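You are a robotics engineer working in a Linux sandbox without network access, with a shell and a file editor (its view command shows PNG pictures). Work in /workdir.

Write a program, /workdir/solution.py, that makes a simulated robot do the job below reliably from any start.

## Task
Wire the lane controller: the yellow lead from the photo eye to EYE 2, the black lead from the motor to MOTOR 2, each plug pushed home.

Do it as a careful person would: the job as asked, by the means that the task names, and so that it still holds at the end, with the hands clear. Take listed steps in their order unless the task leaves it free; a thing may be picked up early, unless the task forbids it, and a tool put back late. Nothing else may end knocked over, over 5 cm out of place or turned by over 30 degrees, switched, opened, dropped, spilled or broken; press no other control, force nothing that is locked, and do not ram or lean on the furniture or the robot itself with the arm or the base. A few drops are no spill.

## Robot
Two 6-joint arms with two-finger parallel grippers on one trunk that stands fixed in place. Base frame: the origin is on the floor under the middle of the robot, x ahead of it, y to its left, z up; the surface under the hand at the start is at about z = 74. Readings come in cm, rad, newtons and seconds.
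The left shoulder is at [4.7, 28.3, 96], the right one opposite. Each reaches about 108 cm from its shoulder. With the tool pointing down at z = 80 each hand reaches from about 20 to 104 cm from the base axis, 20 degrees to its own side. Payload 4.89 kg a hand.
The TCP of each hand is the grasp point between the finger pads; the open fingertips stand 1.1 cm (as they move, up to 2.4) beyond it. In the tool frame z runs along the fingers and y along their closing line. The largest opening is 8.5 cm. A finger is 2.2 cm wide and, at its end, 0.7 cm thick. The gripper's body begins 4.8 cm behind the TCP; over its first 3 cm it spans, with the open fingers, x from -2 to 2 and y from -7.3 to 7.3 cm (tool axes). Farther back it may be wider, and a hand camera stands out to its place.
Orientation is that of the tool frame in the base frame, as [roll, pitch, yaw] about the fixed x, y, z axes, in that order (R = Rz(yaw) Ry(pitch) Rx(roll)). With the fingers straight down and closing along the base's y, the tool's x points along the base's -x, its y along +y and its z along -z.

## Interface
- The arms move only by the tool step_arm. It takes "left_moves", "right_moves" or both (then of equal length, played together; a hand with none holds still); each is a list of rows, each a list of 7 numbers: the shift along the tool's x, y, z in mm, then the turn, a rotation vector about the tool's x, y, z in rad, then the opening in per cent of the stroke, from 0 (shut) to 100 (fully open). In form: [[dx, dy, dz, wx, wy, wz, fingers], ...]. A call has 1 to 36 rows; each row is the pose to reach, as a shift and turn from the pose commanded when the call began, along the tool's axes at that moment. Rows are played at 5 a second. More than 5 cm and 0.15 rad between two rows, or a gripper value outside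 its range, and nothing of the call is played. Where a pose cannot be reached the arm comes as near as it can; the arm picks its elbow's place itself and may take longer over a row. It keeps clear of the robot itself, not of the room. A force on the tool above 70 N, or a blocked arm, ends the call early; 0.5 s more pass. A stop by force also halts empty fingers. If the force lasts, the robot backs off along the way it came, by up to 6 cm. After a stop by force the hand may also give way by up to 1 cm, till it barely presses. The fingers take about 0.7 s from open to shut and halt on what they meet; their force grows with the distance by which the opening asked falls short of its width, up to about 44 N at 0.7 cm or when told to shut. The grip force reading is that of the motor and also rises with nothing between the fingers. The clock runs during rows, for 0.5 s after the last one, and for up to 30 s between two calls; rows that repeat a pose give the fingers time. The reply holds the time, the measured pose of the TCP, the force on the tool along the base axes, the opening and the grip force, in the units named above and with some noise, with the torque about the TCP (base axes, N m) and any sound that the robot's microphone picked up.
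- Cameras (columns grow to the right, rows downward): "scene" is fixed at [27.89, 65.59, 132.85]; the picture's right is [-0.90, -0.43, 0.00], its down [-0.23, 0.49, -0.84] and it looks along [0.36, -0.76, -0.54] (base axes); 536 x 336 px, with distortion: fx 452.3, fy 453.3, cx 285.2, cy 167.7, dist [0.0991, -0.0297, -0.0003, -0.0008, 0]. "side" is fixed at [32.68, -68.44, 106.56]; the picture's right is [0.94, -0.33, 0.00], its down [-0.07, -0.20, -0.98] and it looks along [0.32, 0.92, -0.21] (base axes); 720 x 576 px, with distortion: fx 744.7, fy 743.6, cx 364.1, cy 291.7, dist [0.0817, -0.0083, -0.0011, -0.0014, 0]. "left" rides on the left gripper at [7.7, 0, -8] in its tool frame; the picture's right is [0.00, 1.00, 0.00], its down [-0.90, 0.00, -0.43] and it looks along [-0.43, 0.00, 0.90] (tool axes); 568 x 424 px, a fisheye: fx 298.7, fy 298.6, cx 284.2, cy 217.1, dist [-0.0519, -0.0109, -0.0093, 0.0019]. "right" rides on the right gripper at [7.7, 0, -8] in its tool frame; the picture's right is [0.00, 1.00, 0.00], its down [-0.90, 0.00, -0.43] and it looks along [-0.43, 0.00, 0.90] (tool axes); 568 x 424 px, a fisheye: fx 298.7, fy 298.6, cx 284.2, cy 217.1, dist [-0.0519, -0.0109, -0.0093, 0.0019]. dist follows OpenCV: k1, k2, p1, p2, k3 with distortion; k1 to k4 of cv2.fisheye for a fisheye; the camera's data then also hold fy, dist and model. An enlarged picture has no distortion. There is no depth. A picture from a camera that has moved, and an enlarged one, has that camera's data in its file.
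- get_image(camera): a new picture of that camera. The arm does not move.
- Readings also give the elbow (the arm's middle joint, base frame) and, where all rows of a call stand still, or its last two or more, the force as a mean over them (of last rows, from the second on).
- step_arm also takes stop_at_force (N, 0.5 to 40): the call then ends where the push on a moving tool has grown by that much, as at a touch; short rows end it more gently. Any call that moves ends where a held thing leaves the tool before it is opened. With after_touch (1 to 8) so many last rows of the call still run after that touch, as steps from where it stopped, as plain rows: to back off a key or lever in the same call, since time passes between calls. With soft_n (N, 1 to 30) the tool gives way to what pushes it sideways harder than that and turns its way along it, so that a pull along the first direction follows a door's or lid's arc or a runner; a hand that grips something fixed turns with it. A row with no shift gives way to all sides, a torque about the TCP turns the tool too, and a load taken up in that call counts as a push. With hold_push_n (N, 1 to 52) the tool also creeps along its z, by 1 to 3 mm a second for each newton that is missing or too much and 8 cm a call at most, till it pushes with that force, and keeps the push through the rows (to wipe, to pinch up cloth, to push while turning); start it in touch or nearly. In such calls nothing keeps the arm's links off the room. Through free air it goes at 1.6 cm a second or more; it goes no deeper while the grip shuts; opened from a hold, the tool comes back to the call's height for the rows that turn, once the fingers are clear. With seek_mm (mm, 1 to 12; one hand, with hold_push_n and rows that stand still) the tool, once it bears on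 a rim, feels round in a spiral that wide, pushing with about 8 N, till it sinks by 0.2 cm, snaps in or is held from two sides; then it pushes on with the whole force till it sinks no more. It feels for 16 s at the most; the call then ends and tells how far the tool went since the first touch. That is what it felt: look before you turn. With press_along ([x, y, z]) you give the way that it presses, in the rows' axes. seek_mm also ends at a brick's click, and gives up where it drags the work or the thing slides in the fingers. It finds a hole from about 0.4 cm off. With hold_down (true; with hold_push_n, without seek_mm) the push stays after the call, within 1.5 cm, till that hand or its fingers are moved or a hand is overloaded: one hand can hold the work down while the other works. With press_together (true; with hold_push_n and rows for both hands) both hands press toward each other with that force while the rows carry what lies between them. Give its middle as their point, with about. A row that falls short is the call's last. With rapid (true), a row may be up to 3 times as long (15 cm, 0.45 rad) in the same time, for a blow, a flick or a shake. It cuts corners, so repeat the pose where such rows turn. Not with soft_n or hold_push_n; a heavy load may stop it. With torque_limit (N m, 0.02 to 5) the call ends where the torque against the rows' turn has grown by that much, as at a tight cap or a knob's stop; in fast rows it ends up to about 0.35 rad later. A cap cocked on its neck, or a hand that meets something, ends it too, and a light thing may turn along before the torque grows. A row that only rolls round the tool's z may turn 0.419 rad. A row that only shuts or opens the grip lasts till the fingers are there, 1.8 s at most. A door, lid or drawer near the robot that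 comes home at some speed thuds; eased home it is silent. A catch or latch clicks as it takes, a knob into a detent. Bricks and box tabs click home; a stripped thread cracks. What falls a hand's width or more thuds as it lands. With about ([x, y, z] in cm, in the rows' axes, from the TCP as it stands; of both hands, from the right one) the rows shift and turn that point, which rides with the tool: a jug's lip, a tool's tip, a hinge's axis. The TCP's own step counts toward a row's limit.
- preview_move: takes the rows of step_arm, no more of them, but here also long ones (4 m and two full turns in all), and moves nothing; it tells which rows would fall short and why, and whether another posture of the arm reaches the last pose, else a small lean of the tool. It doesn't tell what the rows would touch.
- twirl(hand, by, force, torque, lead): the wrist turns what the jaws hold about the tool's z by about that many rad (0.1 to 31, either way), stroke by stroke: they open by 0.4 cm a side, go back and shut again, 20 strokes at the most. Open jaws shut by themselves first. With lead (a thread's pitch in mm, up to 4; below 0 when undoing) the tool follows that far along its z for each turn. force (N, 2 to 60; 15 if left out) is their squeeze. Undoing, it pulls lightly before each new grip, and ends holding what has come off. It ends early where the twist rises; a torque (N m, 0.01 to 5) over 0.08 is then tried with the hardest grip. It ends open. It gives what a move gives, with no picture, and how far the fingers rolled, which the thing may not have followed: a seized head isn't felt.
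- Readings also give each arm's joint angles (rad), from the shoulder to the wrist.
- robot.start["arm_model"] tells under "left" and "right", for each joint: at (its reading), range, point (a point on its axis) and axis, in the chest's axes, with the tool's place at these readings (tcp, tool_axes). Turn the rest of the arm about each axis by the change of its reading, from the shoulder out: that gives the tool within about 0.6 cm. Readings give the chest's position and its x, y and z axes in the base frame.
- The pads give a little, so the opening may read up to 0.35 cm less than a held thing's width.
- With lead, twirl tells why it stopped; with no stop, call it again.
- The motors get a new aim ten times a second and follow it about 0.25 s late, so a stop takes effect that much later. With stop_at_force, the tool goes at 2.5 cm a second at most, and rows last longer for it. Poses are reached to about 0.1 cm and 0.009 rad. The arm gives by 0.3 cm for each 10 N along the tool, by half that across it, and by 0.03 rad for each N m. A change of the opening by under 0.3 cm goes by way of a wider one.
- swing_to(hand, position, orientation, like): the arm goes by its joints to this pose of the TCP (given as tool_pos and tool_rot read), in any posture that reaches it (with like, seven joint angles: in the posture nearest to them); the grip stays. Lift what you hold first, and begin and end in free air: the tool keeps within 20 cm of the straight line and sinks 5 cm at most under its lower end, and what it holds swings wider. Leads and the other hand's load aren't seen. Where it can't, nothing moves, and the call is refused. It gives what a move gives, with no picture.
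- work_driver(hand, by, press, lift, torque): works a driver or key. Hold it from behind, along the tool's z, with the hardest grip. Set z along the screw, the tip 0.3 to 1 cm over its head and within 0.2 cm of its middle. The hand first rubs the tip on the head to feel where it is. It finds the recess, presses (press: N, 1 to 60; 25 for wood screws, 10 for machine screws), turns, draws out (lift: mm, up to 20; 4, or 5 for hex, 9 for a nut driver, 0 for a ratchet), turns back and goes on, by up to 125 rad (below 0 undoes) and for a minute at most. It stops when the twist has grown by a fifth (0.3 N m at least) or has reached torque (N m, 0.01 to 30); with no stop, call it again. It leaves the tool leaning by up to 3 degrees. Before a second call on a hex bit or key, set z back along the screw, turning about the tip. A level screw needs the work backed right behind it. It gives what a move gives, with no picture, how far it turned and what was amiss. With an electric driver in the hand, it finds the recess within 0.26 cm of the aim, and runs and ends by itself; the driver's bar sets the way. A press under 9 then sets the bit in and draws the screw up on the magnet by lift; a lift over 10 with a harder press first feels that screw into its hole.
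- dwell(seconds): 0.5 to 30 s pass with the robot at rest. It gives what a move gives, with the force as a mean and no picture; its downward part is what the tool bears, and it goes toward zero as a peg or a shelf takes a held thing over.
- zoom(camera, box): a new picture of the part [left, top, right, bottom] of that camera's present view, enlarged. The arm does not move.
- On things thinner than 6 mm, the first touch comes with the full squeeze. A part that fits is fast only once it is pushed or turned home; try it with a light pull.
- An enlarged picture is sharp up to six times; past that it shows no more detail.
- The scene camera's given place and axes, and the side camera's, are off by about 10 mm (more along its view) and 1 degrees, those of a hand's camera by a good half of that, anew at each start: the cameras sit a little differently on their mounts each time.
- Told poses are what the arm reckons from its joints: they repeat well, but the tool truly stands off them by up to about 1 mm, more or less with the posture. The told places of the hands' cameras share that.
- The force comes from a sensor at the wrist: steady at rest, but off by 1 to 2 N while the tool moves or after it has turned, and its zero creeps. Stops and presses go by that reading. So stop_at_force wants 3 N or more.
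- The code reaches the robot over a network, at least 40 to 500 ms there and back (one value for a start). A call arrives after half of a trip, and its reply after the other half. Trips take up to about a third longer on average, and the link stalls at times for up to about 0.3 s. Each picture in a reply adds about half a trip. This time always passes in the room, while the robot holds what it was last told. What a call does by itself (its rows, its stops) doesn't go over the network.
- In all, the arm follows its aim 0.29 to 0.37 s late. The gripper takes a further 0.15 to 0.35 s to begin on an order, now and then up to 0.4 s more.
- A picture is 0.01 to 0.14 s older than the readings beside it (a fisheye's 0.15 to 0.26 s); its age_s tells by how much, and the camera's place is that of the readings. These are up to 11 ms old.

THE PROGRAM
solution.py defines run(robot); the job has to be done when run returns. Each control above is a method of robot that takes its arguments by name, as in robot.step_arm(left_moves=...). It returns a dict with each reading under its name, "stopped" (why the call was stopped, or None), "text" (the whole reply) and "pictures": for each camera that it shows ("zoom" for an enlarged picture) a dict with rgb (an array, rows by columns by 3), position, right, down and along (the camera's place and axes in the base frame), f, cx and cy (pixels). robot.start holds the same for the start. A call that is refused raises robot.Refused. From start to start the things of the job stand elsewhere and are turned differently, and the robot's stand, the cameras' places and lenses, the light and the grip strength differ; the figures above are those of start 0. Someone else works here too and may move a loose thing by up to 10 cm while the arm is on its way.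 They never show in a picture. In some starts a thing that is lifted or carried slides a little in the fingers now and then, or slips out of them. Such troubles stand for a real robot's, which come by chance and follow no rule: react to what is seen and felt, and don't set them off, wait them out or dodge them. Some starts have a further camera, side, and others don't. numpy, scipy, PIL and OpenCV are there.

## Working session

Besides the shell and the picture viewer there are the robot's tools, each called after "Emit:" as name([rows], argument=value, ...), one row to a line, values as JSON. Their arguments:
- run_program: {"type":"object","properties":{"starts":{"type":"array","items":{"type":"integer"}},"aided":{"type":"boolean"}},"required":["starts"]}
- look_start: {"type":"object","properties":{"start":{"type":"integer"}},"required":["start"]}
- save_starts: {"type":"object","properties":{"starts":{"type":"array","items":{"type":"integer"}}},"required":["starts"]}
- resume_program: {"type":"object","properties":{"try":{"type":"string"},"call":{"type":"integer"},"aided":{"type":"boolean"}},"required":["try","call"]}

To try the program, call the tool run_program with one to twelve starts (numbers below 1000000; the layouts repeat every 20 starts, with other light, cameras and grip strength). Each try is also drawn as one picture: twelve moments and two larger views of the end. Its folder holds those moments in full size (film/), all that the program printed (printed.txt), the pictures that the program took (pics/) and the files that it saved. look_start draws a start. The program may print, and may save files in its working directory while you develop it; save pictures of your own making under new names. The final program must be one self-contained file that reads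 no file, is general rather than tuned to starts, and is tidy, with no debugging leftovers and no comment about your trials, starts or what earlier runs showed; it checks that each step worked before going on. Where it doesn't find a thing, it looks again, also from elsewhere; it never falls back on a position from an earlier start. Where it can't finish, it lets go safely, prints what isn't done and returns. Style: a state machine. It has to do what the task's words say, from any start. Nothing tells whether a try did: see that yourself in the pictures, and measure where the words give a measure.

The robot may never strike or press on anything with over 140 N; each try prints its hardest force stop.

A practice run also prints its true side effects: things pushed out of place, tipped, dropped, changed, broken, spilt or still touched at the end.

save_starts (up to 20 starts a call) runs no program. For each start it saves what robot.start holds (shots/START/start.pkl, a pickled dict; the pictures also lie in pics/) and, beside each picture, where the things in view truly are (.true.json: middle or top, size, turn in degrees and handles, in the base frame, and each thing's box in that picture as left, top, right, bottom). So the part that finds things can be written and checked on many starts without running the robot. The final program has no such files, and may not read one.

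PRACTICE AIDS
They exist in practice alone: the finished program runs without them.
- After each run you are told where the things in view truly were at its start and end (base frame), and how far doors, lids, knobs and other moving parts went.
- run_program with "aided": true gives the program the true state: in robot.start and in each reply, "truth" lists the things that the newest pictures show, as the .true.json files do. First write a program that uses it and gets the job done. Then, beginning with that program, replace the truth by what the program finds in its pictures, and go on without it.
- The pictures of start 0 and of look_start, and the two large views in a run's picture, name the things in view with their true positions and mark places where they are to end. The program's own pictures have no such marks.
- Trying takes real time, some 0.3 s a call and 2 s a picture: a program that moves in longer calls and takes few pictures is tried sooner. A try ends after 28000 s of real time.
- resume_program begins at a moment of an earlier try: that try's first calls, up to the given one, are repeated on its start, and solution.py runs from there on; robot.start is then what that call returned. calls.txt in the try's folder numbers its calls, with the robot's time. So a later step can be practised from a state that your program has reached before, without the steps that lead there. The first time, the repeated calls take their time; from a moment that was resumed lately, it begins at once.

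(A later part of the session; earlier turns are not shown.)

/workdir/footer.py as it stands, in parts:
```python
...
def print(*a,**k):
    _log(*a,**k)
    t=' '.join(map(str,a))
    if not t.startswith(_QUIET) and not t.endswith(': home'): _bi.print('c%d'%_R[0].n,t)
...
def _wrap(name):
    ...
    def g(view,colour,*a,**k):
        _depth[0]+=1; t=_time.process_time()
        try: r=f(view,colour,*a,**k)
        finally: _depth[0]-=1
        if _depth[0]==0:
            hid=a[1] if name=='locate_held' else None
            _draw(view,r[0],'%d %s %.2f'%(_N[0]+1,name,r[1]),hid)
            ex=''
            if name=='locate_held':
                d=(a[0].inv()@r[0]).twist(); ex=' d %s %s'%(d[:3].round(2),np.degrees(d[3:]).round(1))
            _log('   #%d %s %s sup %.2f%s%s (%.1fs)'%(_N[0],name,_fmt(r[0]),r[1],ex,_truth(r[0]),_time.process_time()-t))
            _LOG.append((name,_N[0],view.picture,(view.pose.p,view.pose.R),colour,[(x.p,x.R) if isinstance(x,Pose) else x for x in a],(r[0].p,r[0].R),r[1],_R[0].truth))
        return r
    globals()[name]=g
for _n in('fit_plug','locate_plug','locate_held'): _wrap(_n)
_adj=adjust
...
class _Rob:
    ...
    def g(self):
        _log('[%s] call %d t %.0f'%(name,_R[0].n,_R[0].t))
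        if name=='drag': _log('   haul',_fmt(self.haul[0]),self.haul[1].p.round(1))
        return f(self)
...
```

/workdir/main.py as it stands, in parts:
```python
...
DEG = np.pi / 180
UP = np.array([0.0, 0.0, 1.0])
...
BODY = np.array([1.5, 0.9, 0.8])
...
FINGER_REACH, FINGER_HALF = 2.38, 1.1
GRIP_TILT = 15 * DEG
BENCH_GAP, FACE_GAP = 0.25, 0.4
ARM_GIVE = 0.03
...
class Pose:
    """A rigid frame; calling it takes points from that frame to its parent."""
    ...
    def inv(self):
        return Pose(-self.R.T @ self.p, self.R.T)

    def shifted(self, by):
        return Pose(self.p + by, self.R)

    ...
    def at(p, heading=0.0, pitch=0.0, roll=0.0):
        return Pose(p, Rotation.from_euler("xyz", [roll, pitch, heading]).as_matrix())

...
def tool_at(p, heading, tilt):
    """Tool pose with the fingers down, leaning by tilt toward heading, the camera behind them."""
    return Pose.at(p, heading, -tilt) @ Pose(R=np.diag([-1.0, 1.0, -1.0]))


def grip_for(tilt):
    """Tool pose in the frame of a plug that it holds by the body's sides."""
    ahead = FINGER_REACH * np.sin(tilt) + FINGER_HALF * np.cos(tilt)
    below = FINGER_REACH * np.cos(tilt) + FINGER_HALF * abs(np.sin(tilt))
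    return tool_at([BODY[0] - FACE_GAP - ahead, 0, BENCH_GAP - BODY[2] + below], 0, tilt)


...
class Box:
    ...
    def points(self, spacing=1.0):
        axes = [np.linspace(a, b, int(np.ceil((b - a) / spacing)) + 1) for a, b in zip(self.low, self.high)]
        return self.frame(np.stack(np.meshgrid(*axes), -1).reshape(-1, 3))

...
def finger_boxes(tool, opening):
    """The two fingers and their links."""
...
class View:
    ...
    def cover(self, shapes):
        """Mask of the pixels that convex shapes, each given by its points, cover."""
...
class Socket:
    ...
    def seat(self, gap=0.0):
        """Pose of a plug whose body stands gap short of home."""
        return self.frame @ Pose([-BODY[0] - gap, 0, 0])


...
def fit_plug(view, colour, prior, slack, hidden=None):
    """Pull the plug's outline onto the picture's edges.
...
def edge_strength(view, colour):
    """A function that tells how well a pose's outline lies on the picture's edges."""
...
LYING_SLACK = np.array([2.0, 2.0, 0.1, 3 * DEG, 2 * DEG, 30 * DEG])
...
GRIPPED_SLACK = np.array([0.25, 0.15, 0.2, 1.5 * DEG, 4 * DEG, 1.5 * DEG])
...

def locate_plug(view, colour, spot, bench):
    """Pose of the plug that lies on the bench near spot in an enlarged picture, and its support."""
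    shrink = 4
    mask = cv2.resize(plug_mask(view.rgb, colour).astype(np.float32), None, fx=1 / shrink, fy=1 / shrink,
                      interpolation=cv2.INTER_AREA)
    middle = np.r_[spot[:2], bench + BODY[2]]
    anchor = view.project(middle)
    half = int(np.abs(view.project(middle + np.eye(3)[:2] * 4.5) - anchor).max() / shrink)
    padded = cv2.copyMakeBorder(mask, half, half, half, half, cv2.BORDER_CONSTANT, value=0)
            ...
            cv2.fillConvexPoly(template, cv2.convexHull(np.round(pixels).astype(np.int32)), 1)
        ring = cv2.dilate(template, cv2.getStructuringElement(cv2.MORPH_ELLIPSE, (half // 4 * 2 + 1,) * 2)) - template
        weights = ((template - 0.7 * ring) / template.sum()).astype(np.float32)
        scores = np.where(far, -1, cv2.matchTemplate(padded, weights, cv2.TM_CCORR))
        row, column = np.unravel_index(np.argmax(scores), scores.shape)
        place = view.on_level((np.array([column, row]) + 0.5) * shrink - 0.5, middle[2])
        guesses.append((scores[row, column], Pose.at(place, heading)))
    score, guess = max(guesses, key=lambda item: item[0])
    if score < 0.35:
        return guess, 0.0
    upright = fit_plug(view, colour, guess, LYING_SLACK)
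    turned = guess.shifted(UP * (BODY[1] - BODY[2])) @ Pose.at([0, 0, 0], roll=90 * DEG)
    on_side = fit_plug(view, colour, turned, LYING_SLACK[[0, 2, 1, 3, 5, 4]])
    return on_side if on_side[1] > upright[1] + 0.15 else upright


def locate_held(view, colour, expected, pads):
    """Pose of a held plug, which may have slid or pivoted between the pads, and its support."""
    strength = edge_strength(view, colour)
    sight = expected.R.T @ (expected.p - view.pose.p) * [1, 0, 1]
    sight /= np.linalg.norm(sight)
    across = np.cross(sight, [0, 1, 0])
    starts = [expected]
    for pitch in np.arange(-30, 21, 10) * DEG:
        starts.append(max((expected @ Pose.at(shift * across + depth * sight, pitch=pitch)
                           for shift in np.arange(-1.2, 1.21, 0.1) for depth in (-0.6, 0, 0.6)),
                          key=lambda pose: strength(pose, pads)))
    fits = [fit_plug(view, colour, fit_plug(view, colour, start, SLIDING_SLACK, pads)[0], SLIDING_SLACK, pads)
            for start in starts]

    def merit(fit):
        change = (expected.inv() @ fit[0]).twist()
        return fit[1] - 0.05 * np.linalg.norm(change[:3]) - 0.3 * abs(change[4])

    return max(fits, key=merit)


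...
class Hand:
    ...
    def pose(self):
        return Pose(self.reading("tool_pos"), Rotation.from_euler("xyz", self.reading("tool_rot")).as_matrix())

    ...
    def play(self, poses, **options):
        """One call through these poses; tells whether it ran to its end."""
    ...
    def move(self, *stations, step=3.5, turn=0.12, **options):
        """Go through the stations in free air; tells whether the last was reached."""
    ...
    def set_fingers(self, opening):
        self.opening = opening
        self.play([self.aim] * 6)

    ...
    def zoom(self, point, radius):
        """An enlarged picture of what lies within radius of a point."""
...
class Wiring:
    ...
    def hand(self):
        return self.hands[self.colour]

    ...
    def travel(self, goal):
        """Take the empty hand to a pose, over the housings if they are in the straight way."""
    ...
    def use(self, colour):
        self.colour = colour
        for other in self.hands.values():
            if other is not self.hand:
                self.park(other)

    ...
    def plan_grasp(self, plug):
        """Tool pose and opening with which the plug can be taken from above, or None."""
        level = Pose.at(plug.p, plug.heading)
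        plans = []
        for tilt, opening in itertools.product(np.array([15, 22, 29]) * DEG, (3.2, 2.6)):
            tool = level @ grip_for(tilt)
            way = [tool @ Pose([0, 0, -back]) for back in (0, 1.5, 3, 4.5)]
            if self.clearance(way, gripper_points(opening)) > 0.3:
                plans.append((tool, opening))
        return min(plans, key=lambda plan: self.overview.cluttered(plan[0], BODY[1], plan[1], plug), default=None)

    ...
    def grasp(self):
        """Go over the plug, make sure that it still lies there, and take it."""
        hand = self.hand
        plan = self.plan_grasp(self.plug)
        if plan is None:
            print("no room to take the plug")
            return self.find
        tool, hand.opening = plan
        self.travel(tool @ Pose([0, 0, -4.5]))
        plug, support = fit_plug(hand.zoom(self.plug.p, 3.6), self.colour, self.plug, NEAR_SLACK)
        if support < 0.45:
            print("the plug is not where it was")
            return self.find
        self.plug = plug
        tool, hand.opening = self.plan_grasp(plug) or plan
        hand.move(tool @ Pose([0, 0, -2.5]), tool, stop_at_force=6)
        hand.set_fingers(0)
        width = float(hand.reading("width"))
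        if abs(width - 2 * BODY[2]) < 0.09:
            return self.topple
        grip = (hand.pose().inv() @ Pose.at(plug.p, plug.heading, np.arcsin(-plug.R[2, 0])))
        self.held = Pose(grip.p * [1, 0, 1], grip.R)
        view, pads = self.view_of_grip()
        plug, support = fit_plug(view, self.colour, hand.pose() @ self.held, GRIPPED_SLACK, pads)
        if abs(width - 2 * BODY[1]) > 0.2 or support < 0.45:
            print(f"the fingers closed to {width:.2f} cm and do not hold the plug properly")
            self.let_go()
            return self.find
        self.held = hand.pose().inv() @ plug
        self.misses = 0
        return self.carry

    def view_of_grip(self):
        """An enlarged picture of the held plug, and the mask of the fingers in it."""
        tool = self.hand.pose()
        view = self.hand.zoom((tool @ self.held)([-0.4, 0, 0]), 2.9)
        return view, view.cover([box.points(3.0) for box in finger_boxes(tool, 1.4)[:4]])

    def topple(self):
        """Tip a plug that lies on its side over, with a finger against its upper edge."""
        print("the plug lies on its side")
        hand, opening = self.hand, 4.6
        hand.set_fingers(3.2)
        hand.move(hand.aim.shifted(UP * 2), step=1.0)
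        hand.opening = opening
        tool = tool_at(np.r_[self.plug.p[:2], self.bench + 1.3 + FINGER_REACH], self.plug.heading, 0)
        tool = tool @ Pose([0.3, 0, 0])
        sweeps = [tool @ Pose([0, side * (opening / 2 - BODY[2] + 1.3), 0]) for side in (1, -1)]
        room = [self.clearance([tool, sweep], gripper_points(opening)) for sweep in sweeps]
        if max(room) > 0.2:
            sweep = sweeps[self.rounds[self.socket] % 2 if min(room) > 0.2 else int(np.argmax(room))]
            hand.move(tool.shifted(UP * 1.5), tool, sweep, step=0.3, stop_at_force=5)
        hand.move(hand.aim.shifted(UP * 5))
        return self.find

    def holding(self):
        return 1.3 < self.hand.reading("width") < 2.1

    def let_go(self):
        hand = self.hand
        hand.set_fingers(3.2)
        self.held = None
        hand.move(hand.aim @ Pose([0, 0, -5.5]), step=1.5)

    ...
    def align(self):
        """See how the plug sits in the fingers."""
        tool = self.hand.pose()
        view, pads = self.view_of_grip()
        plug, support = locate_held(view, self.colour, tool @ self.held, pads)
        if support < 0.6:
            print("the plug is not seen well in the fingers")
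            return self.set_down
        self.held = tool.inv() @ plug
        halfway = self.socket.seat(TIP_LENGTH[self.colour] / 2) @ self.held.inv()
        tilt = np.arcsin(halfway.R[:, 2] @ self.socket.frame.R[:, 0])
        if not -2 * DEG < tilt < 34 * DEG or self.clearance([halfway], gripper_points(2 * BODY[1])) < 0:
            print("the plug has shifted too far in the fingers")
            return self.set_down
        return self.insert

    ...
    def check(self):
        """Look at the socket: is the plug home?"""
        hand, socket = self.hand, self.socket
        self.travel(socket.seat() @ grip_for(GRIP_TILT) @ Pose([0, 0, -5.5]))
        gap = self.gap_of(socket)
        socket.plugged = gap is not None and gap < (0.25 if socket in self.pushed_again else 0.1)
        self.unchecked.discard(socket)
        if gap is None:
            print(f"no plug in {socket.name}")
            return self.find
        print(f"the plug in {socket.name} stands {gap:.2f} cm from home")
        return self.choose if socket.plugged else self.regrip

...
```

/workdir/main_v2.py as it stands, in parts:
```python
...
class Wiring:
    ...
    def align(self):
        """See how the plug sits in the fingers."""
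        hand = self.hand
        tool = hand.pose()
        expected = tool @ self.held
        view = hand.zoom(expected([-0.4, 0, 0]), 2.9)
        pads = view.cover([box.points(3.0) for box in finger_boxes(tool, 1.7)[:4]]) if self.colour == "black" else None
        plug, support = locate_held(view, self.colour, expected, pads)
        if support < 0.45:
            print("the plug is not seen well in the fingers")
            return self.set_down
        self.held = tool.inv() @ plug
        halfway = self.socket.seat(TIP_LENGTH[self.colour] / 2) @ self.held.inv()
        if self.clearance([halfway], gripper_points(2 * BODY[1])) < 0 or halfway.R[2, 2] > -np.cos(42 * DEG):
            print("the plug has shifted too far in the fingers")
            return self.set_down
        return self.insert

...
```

View /workdir/view/a.png

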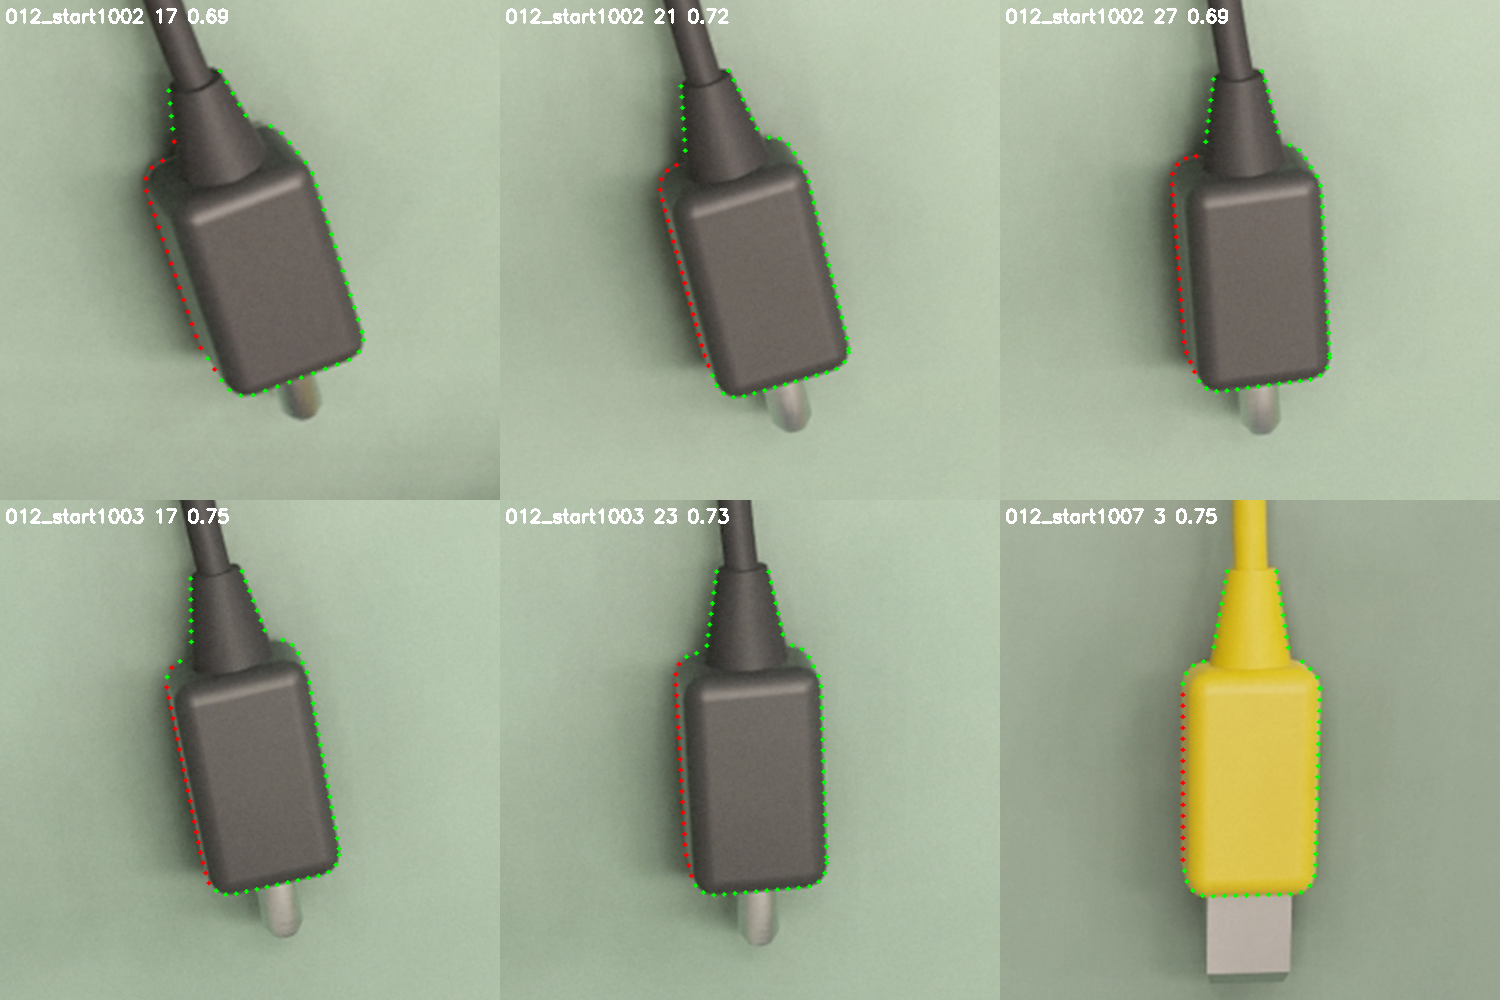

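```bash
cd /workdir && cp main.py main_v3.py && python3 - <<'E'
s=open('main.py').read()
def rep(a,b,n=1):
    global s
    assert s.count(a)==n,(a,s.count(a))
    s=s.replace(a,b)
def cut(a,b,new):
    global s
    i=s.index(a); j=s.index(b,i)
    s=s[:i]+new+s[j:]
rep("BENCH_GAP, FACE_GAP = 0.25, 0.4","BENCH_GAP, FACE_GAP = 0.3, 0.4")
cut("    if score < 0.35:\n        return guess, 0.0","def locate_held(","    return fit_lying(view, colour, guess, LYING_SLACK) if score > 0.35 else (guess, 0.0)\n\n\n")
rep("def locate_plug(",'''def fit_lying(view, colour, guess, slack):
    """Pose and support of a plug on the bench; one that lies on its side is given as if it were upright."""
    upright = fit_plug(view, colour, guess, slack)
    roll = Pose.at([0, 0, BODY[1] - BODY[2]], roll=90 * DEG)
    on_side, support = fit_plug(view, colour, guess @ roll, slack[[0, 2, 1, 3, 5, 4]])
    return (on_side @ roll.inv(), support) if support > upright[1] + 0.15 else upright


def locate_plug(''')
rep('''def locate_held(view, colour, expected, pads):
    """Pose of a held plug, which may have slid or pivoted between the pads, and its support."""
    strength = edge_strength(view, colour)
''','''def pad_mask(view, tool, plug):
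    """The pixels of the fingers that hold a plug, and a little of its sides."""
    centred = tool @ Pose([0, tool.inv()(plug.p)[1], 0])
    return view.cover([box.points(3.0) for box in finger_boxes(centred, 2 * BODY[1] - 0.3)[:4]])


def locate_gripped(view, colour, tool, expected):
    """Pose of a plug on which the fingers have just closed, and its support."""
    strength = edge_strength(view, colour)
    start = max((expected @ Pose([x, y, 0]) for x in np.arange(-0.4, 0.41, 0.1) for y in np.arange(-0.4, 0.41, 0.08)),
                key=lambda pose: strength(pose, pad_mask(view, tool, pose)))
    return fit_plug(view, colour, start, GRIPPED_SLACK, pad_mask(view, tool, start))


def locate_held(view, colour, tool, expected):
    """Pose of a held plug, which may have slid or pivoted between the pads, and its support."""
    strength, pads = edge_strength(view, colour), pad_mask(view, tool, expected)
''')
rep("        level = Pose.at(plug.p, plug.heading)\n","        level = Pose.at(np.r_[plug.p[:2], max(plug.p[2], self.bench + BODY[2])], plug.heading)\n")
rep("plug, support = fit_plug(hand.zoom(self.plug.p, 3.6)","plug, support = fit_lying(hand.zoom(self.plug.p, 3.6)")
cut("        grip = (hand.pose().inv() @ Pose.at(plug.p","        if abs(width - 2 * BODY[1])",'''        tool = hand.pose()
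        grip = tool.inv() @ plug
        self.held = Pose.at(grip.p * [1, 0, 1], np.pi, np.pi) if False else Pose(grip.p * [1, 0, 1], grip.R)
        plug, support = locate_gripped(self.view_of_grip(), self.colour, tool, tool @ self.held)
''')
rep("Pose.at(grip.p * [1, 0, 1], np.pi, np.pi) if False else ","")
rep("        self.held = hand.pose().inv() @ plug\n        self.misses = 0","        self.held = tool.inv() @ plug\n        self.misses = 0")
cut("    def view_of_grip(self):","    def topple(",'''    def view_of_grip(self):
        return self.hand.zoom((self.hand.pose() @ self.held)([-0.4, 0, 0]), 2.9)

''')
rep('''        view, pads = self.view_of_grip()
        plug, support = locate_held(view, self.colour, tool @ self.held, pads)
''','''        plug, support = locate_held(self.view_of_grip(), self.colour, tool, tool @ self.held)
''')
rep("pushed_again else 0.1)","pushed_again else 0.15)")
open('main.py','w').write(s)
f=open('footer.py').read()
f=f.replace("hid=a[1] if name=='locate_held' else None","hid=pad_mask(view,a[0],r[0]) if name in('locate_held','locate_gripped') else None")
f=f.replace("if name=='locate_held':\n                d=(a[0].inv()","if hid is not None:\n                d=(a[1].inv()")
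f=f.replace("('fit_plug','locate_plug','locate_held')","('fit_plug','fit_lying','locate_plug','locate_held','locate_gripped')")
open('footer.py','w').write(f)
f=open('summ.py').read().replace("g(r'fit_plug.*sup (\\S+)')))","g(r'fit_lying.*sup (\\S+)')),'| grip',' '.join(g(r'locate_gripped.*sup (\\S+)')),'| seat',' '.join(g(r'fit_plug.*sup (\\S+)')))")
open('summ.py','w').write(f)
E
cat > faults.py <<'E'


# ======== fault injection (development only)
_orig={n:getattr(Wiring,n) for n in 'grasp carry align insert push check inspect find'.split()}
_cnt={}
def _once(w,tag,n=1):
    k=(tag,w.socket.name); _cnt[k]=_cnt.get(k,0)+1; return _cnt[k]<=n
def _set(name):
    def deco(f): f.__name__=name; setattr(Wiring,name,f); return f
    return deco
def _mode(w): return int(round(w.targets['yellow'][1].frame.p[1]/5+0.3))%2
@_set('grasp')
def _g(w):
    if w.socket.name in FAULTS.get('side',()) and _once(w,'side'):
        print('FAULT tip the plug onto its side')
        h=w.hand; h.opening=4.6
        t=tool_at(np.r_[w.plug.p[:2],w.bench+1.15+FINGER_REACH],w.plug.heading,0)@Pose([0.3,0,0])
        w.travel(t.shifted(UP*5)); h.move(t,t@Pose([0,2.3-0.9+1.45,0]),step=0.3,stop_at_force=6); h.move(h.aim.shifted(UP*5)); return w.find
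    return _orig['grasp'](w)
@_set('align')
def _a(w):
    if w.socket.name in FAULTS.get('drop',()) and _once(w,'drop'):
        print('FAULT drop'); h=w.hand; h.move(h.aim.shifted(UP*2)); h.set_fingers(2.6); h.set_fingers(0); return w.lost if not w.holding() else w.align
    if w.socket.name in FAULTS.get('setdown',()) and _once(w,'setdown'):
        print('FAULT setdown'); return w.set_down
    return _orig['align'](w)
@_set('insert')
def _i(w):
    if w.socket.name in FAULTS.get('miss',()) and _once(w,'miss'):
        print('FAULT miss'); true=w.held; w.held=w.held@Pose([0,0,0.5]); r=_orig['insert'](w); r=r(); w.held=true if w.held else None; return r
    if w.socket.name in FAULTS.get('half',()) and _once(w,'half'):
        print('FAULT half'); _orig['insert'](w); h=w.hand
        h.move(w.socket.seat(0.2)@w.held.inv(),step=0.2,stop_at_force=20); h.play([h.pose()]*2); w.let_go(); return w.check
    return _orig['insert'](w)
@_set('inspect')
def _n(w):
    if FAULTS.get('pull') and not _cnt.get('pull'):
        _cnt['pull']=1; print('FAULT pull'); w.use('yellow'); s=w.targets['yellow'][1]; h=w.hand; h.opening=3.2
        t=s.seat()@grip_for(GRIP_TILT); w.travel(t@Pose([0,0,-5])); h.move(t); h.set_fingers(0); h.move(t.shifted([-3,0,0]),step=0.5); w.let_go(); w.unchecked.add(s)
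    return _orig['inspect'](w)
_run=run
def run(robot):
    _cnt.clear(); _run(robot)
E
(cat main.py footer.py faults.py; echo "FAULTS=dict(side=('the photo eye','MOTOR 2'),drop=('EYE 2','the motor'),miss=('the photo eye','the motor'),half=('EYE 2','MOTOR 2'),pull=True)") > solution.py; python3 -c "import solution"
```

```text
(no output)
```

Emit:
run_program(starts=[2000,2009,2015,2011], aided=true)

```text
start 2000: the program ran to its end; ended at 571 s after 299 calls; force stops 0; side effects: none; picture: runs/013_start2000/film.png
truly, at the start (base frame, cm): yellow lead middle [50.9, 19.0, 74.3]; yellow plug middle [63.5, 21.1, 74.8], turned -119.0 degrees; yellow plug middle [55.6, 7.1, 74.8], turned -119.0 degrees; black lead middle [57.8, -9.1, 74.3]; black plug middle [67.7, -18.1, 74.8], turned -90.0 degrees; black plug middle [67.7, -0.1, 74.8], turned -90.0 degrees
truly, at the end (base frame, cm): yellow lead middle [63.5, 18.8, 76.4]; yellow plug middle [72.5, 29.0, 78.0], turned -90.0 degrees; yellow plug middle [72.5, 8.5, 78.0], turned -90.0 degrees; black lead middle [62.5, -11.9, 76.0]; black plug middle [72.4, -20.0, 78.0], turned -90.0 degrees; black plug middle [72.4, -3.8, 78.0], turned -90.0 degrees
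c27 FAULT tip the plug onto its side
c41 FAULT miss
c67 FAULT drop
c70 the plug left the fingers
c74 no plug in EYE 2
c84 FAULT half
c130 FAULT drop
c133 the plug left the fingers
c137 no plug in the motor
c148 FAULT miss
c168 FAULT tip the plug onto its side
c181 FAULT half
c199 FAULT pull
c210 no plug in EYE 2
c213 drawing the yellow lead into the open
c215 stopped: stopped in row 21 (left hand): the force on the tool changed by as much as was asked; the commanded 
c223 drawing the yellow lead into the open
c225 stopped: stopped in row 21 (left hand): the force on the tool changed by as much as was asked; the commanded 
c233 drawing the yellow lead into the open
c235 stopped: stopped in row 20 (left hand): the force on the tool changed by as much as was asked; the commanded 
c243 drawing the yellow lead into the open
c245 stopped: stopped in row 20 (left hand): the force on the tool changed by as much as was asked; the commanded 
c253 drawing the yellow lead into the open
c255 stopped: stopped in row 20 (left hand): the force on the tool changed by as much as was asked; the commanded 
c263 drawing the yellow lead into the open
c265 stopped: stopped in row 20 (left hand): the force on the tool changed by as much as was asked; the commanded

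start 2009: the program ran to its end; ended at 412 s after 249 calls; force stops 0; side effects: none; picture: runs/013_start2009/film.png
truly, at the start (base frame, cm): yellow lead middle [64.3, 7.5, 74.3]; yellow plug middle [70.4, 18.6, 74.8], turned -68.0 degrees; yellow plug middle [76.5, 3.8, 74.8], turned -68.0 degrees; black lead middle [62.5, -11.8, 74.3]; black plug middle [69.9, -23.0, 74.8], turned -105.0 degrees; black plug middle [74.4, -5.6, 74.8], turned -105.0 degrees
truly, at the end (base frame, cm): yellow lead middle [73.4, 18.7, 76.5]; yellow plug middle [82.5, 29.0, 78.0], turned -90.0 degrees; yellow plug middle [82.5, 8.5, 78.0], turned -90.0 degrees; black lead middle [72.5, -11.9, 76.0]; black plug middle [82.4, -20.0, 78.0], turned -90.0 degrees; black plug middle [82.4, -3.8, 78.0], turned -90.0 degrees
c27 FAULT tip the plug onto its side
c41 FAULT miss
c67 FAULT drop
c70 the plug left the fingers
c74 no plug in EYE 2
c84 FAULT half
c130 FAULT drop
c133 the plug left the fingers
c137 no plug in the motor
c148 FAULT miss
c168 FAULT tip the plug onto its side
c181 FAULT half
c199 FAULT pull
c210 no plug in EYE 2
c213 drawing the yellow lead into the open
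c215 stopped: stopped in row 19 (left hand): the force on the tool changed by as much as was asked; the commanded

start 2015: the program ran to its end; ended at 655 s after 305 calls; force stops 0; side effects: none; picture: runs/013_start2015/film.png
truly, at the start (base frame, cm): yellow lead middle [54.7, 16.9, 74.3]; yellow plug middle [67.0, 20.4, 74.8], turned -113.0 degrees; yellow plug middle [60.7, 5.7, 74.8], turned -113.0 degrees; black lead middle [52.0, -9.6, 74.3]; black plug middle [62.9, -17.2, 74.8], turned -83.0 degrees; black plug middle [60.7, 0.6, 74.8], turned -83.0 degrees
truly, at the end (base frame, cm): yellow lead middle [68.4, 13.8, 76.5]; yellow plug middle [77.5, 24.0, 78.0], turned -90.0 degrees; yellow plug middle [77.5, 3.5, 78.0], turned -90.0 degrees; black lead middle [67.5, -16.9, 76.0]; black plug middle [77.4, -25.0, 78.0], turned -90.0 degrees; black plug middle [77.4, -8.8, 78.0], turned -90.0 degrees
c27 FAULT tip the plug onto its side
c41 FAULT miss
c66 FAULT drop
c69 the plug left the fingers
c73 no plug in EYE 2
c83 FAULT half
c129 FAULT drop
c132 the plug left the fingers
c136 no plug in the motor
c147 FAULT miss
c167 FAULT tip the plug onto its side
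c180 FAULT half
c187 no plug in MOTOR 2
c197 drawing the black lead into the open
c199 stopped: stopped in row 20 (right hand): the force on the tool changed by as much as was asked; the commanded
c207 drawing the black lead into the open
c209 stopped: stopped in row 20 (right hand): the force on the tool changed by as much as was asked; the commanded
c235 FAULT pull
c246 no plug in EYE 2
c249 drawing the yellow lead into the open
c251 stopped: stopped in row 20 (left hand): the force on the tool changed by as much as was asked; the commanded 
c259 drawing the yellow lead into the open
c261 stopped: stopped in row 20 (left hand): the force on the tool changed by as much as was asked; the commanded 
c269 drawing the yellow lead into the open
c271 stopped: stopped in row 20 (left hand): the force on the tool changed by as much as was asked; the commanded

start 2011: the program ran to its end; ended at 459 s after 258 calls; force stops 0; side effects: none; picture: runs/013_start2011/film.png
truly, at the start (base frame, cm): yellow lead middle [58.7, 9.2, 74.4]; yellow plug middle [62.4, 21.4, 74.8], turned -55.0 degrees; yellow plug middle [71.3, 8.3, 74.9], turned -55.0 degrees; black lead middle [61.1, -3.6, 74.4]; black plug middle [68.5, -14.7, 74.8], turned -105.0 degrees; black plug middle [73.0, 2.6, 74.8], turned -104.0 degrees
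truly, at the end (base frame, cm): yellow lead middle [68.4, 13.7, 76.4]; yellow plug middle [77.5, 24.0, 78.0], turned -90.0 degrees; yellow plug middle [77.5, 3.5, 78.0], turned -90.0 degrees; black lead middle [67.5, -16.9, 76.0]; black plug middle [77.4, -25.0, 78.0], turned -90.0 degrees; black plug middle [77.4, -8.8, 78.0], turned -90.0 degrees
c27 FAULT tip the plug onto its side
c41 FAULT miss
c67 FAULT drop
c70 the plug left the fingers
c74 no plug in EYE 2
c77 drawing the yellow lead into the open
c79 stopped: stopped in row 21 (left hand): the force on the tool changed by as much as was asked; the commanded 
c94 FAULT half
c140 FAULT drop
c143 the plug left the fingers
c147 no plug in the motor
c158 FAULT miss
c177 drawing the black lead into the open
c179 stopped: stopped in row 20 (right hand): the force on the tool changed by as much as was asked; the commanded
c187 FAULT tip the plug onto its side
c200 FAULT half
c218 FAULT pull
c229 no plug in EYE 2
```

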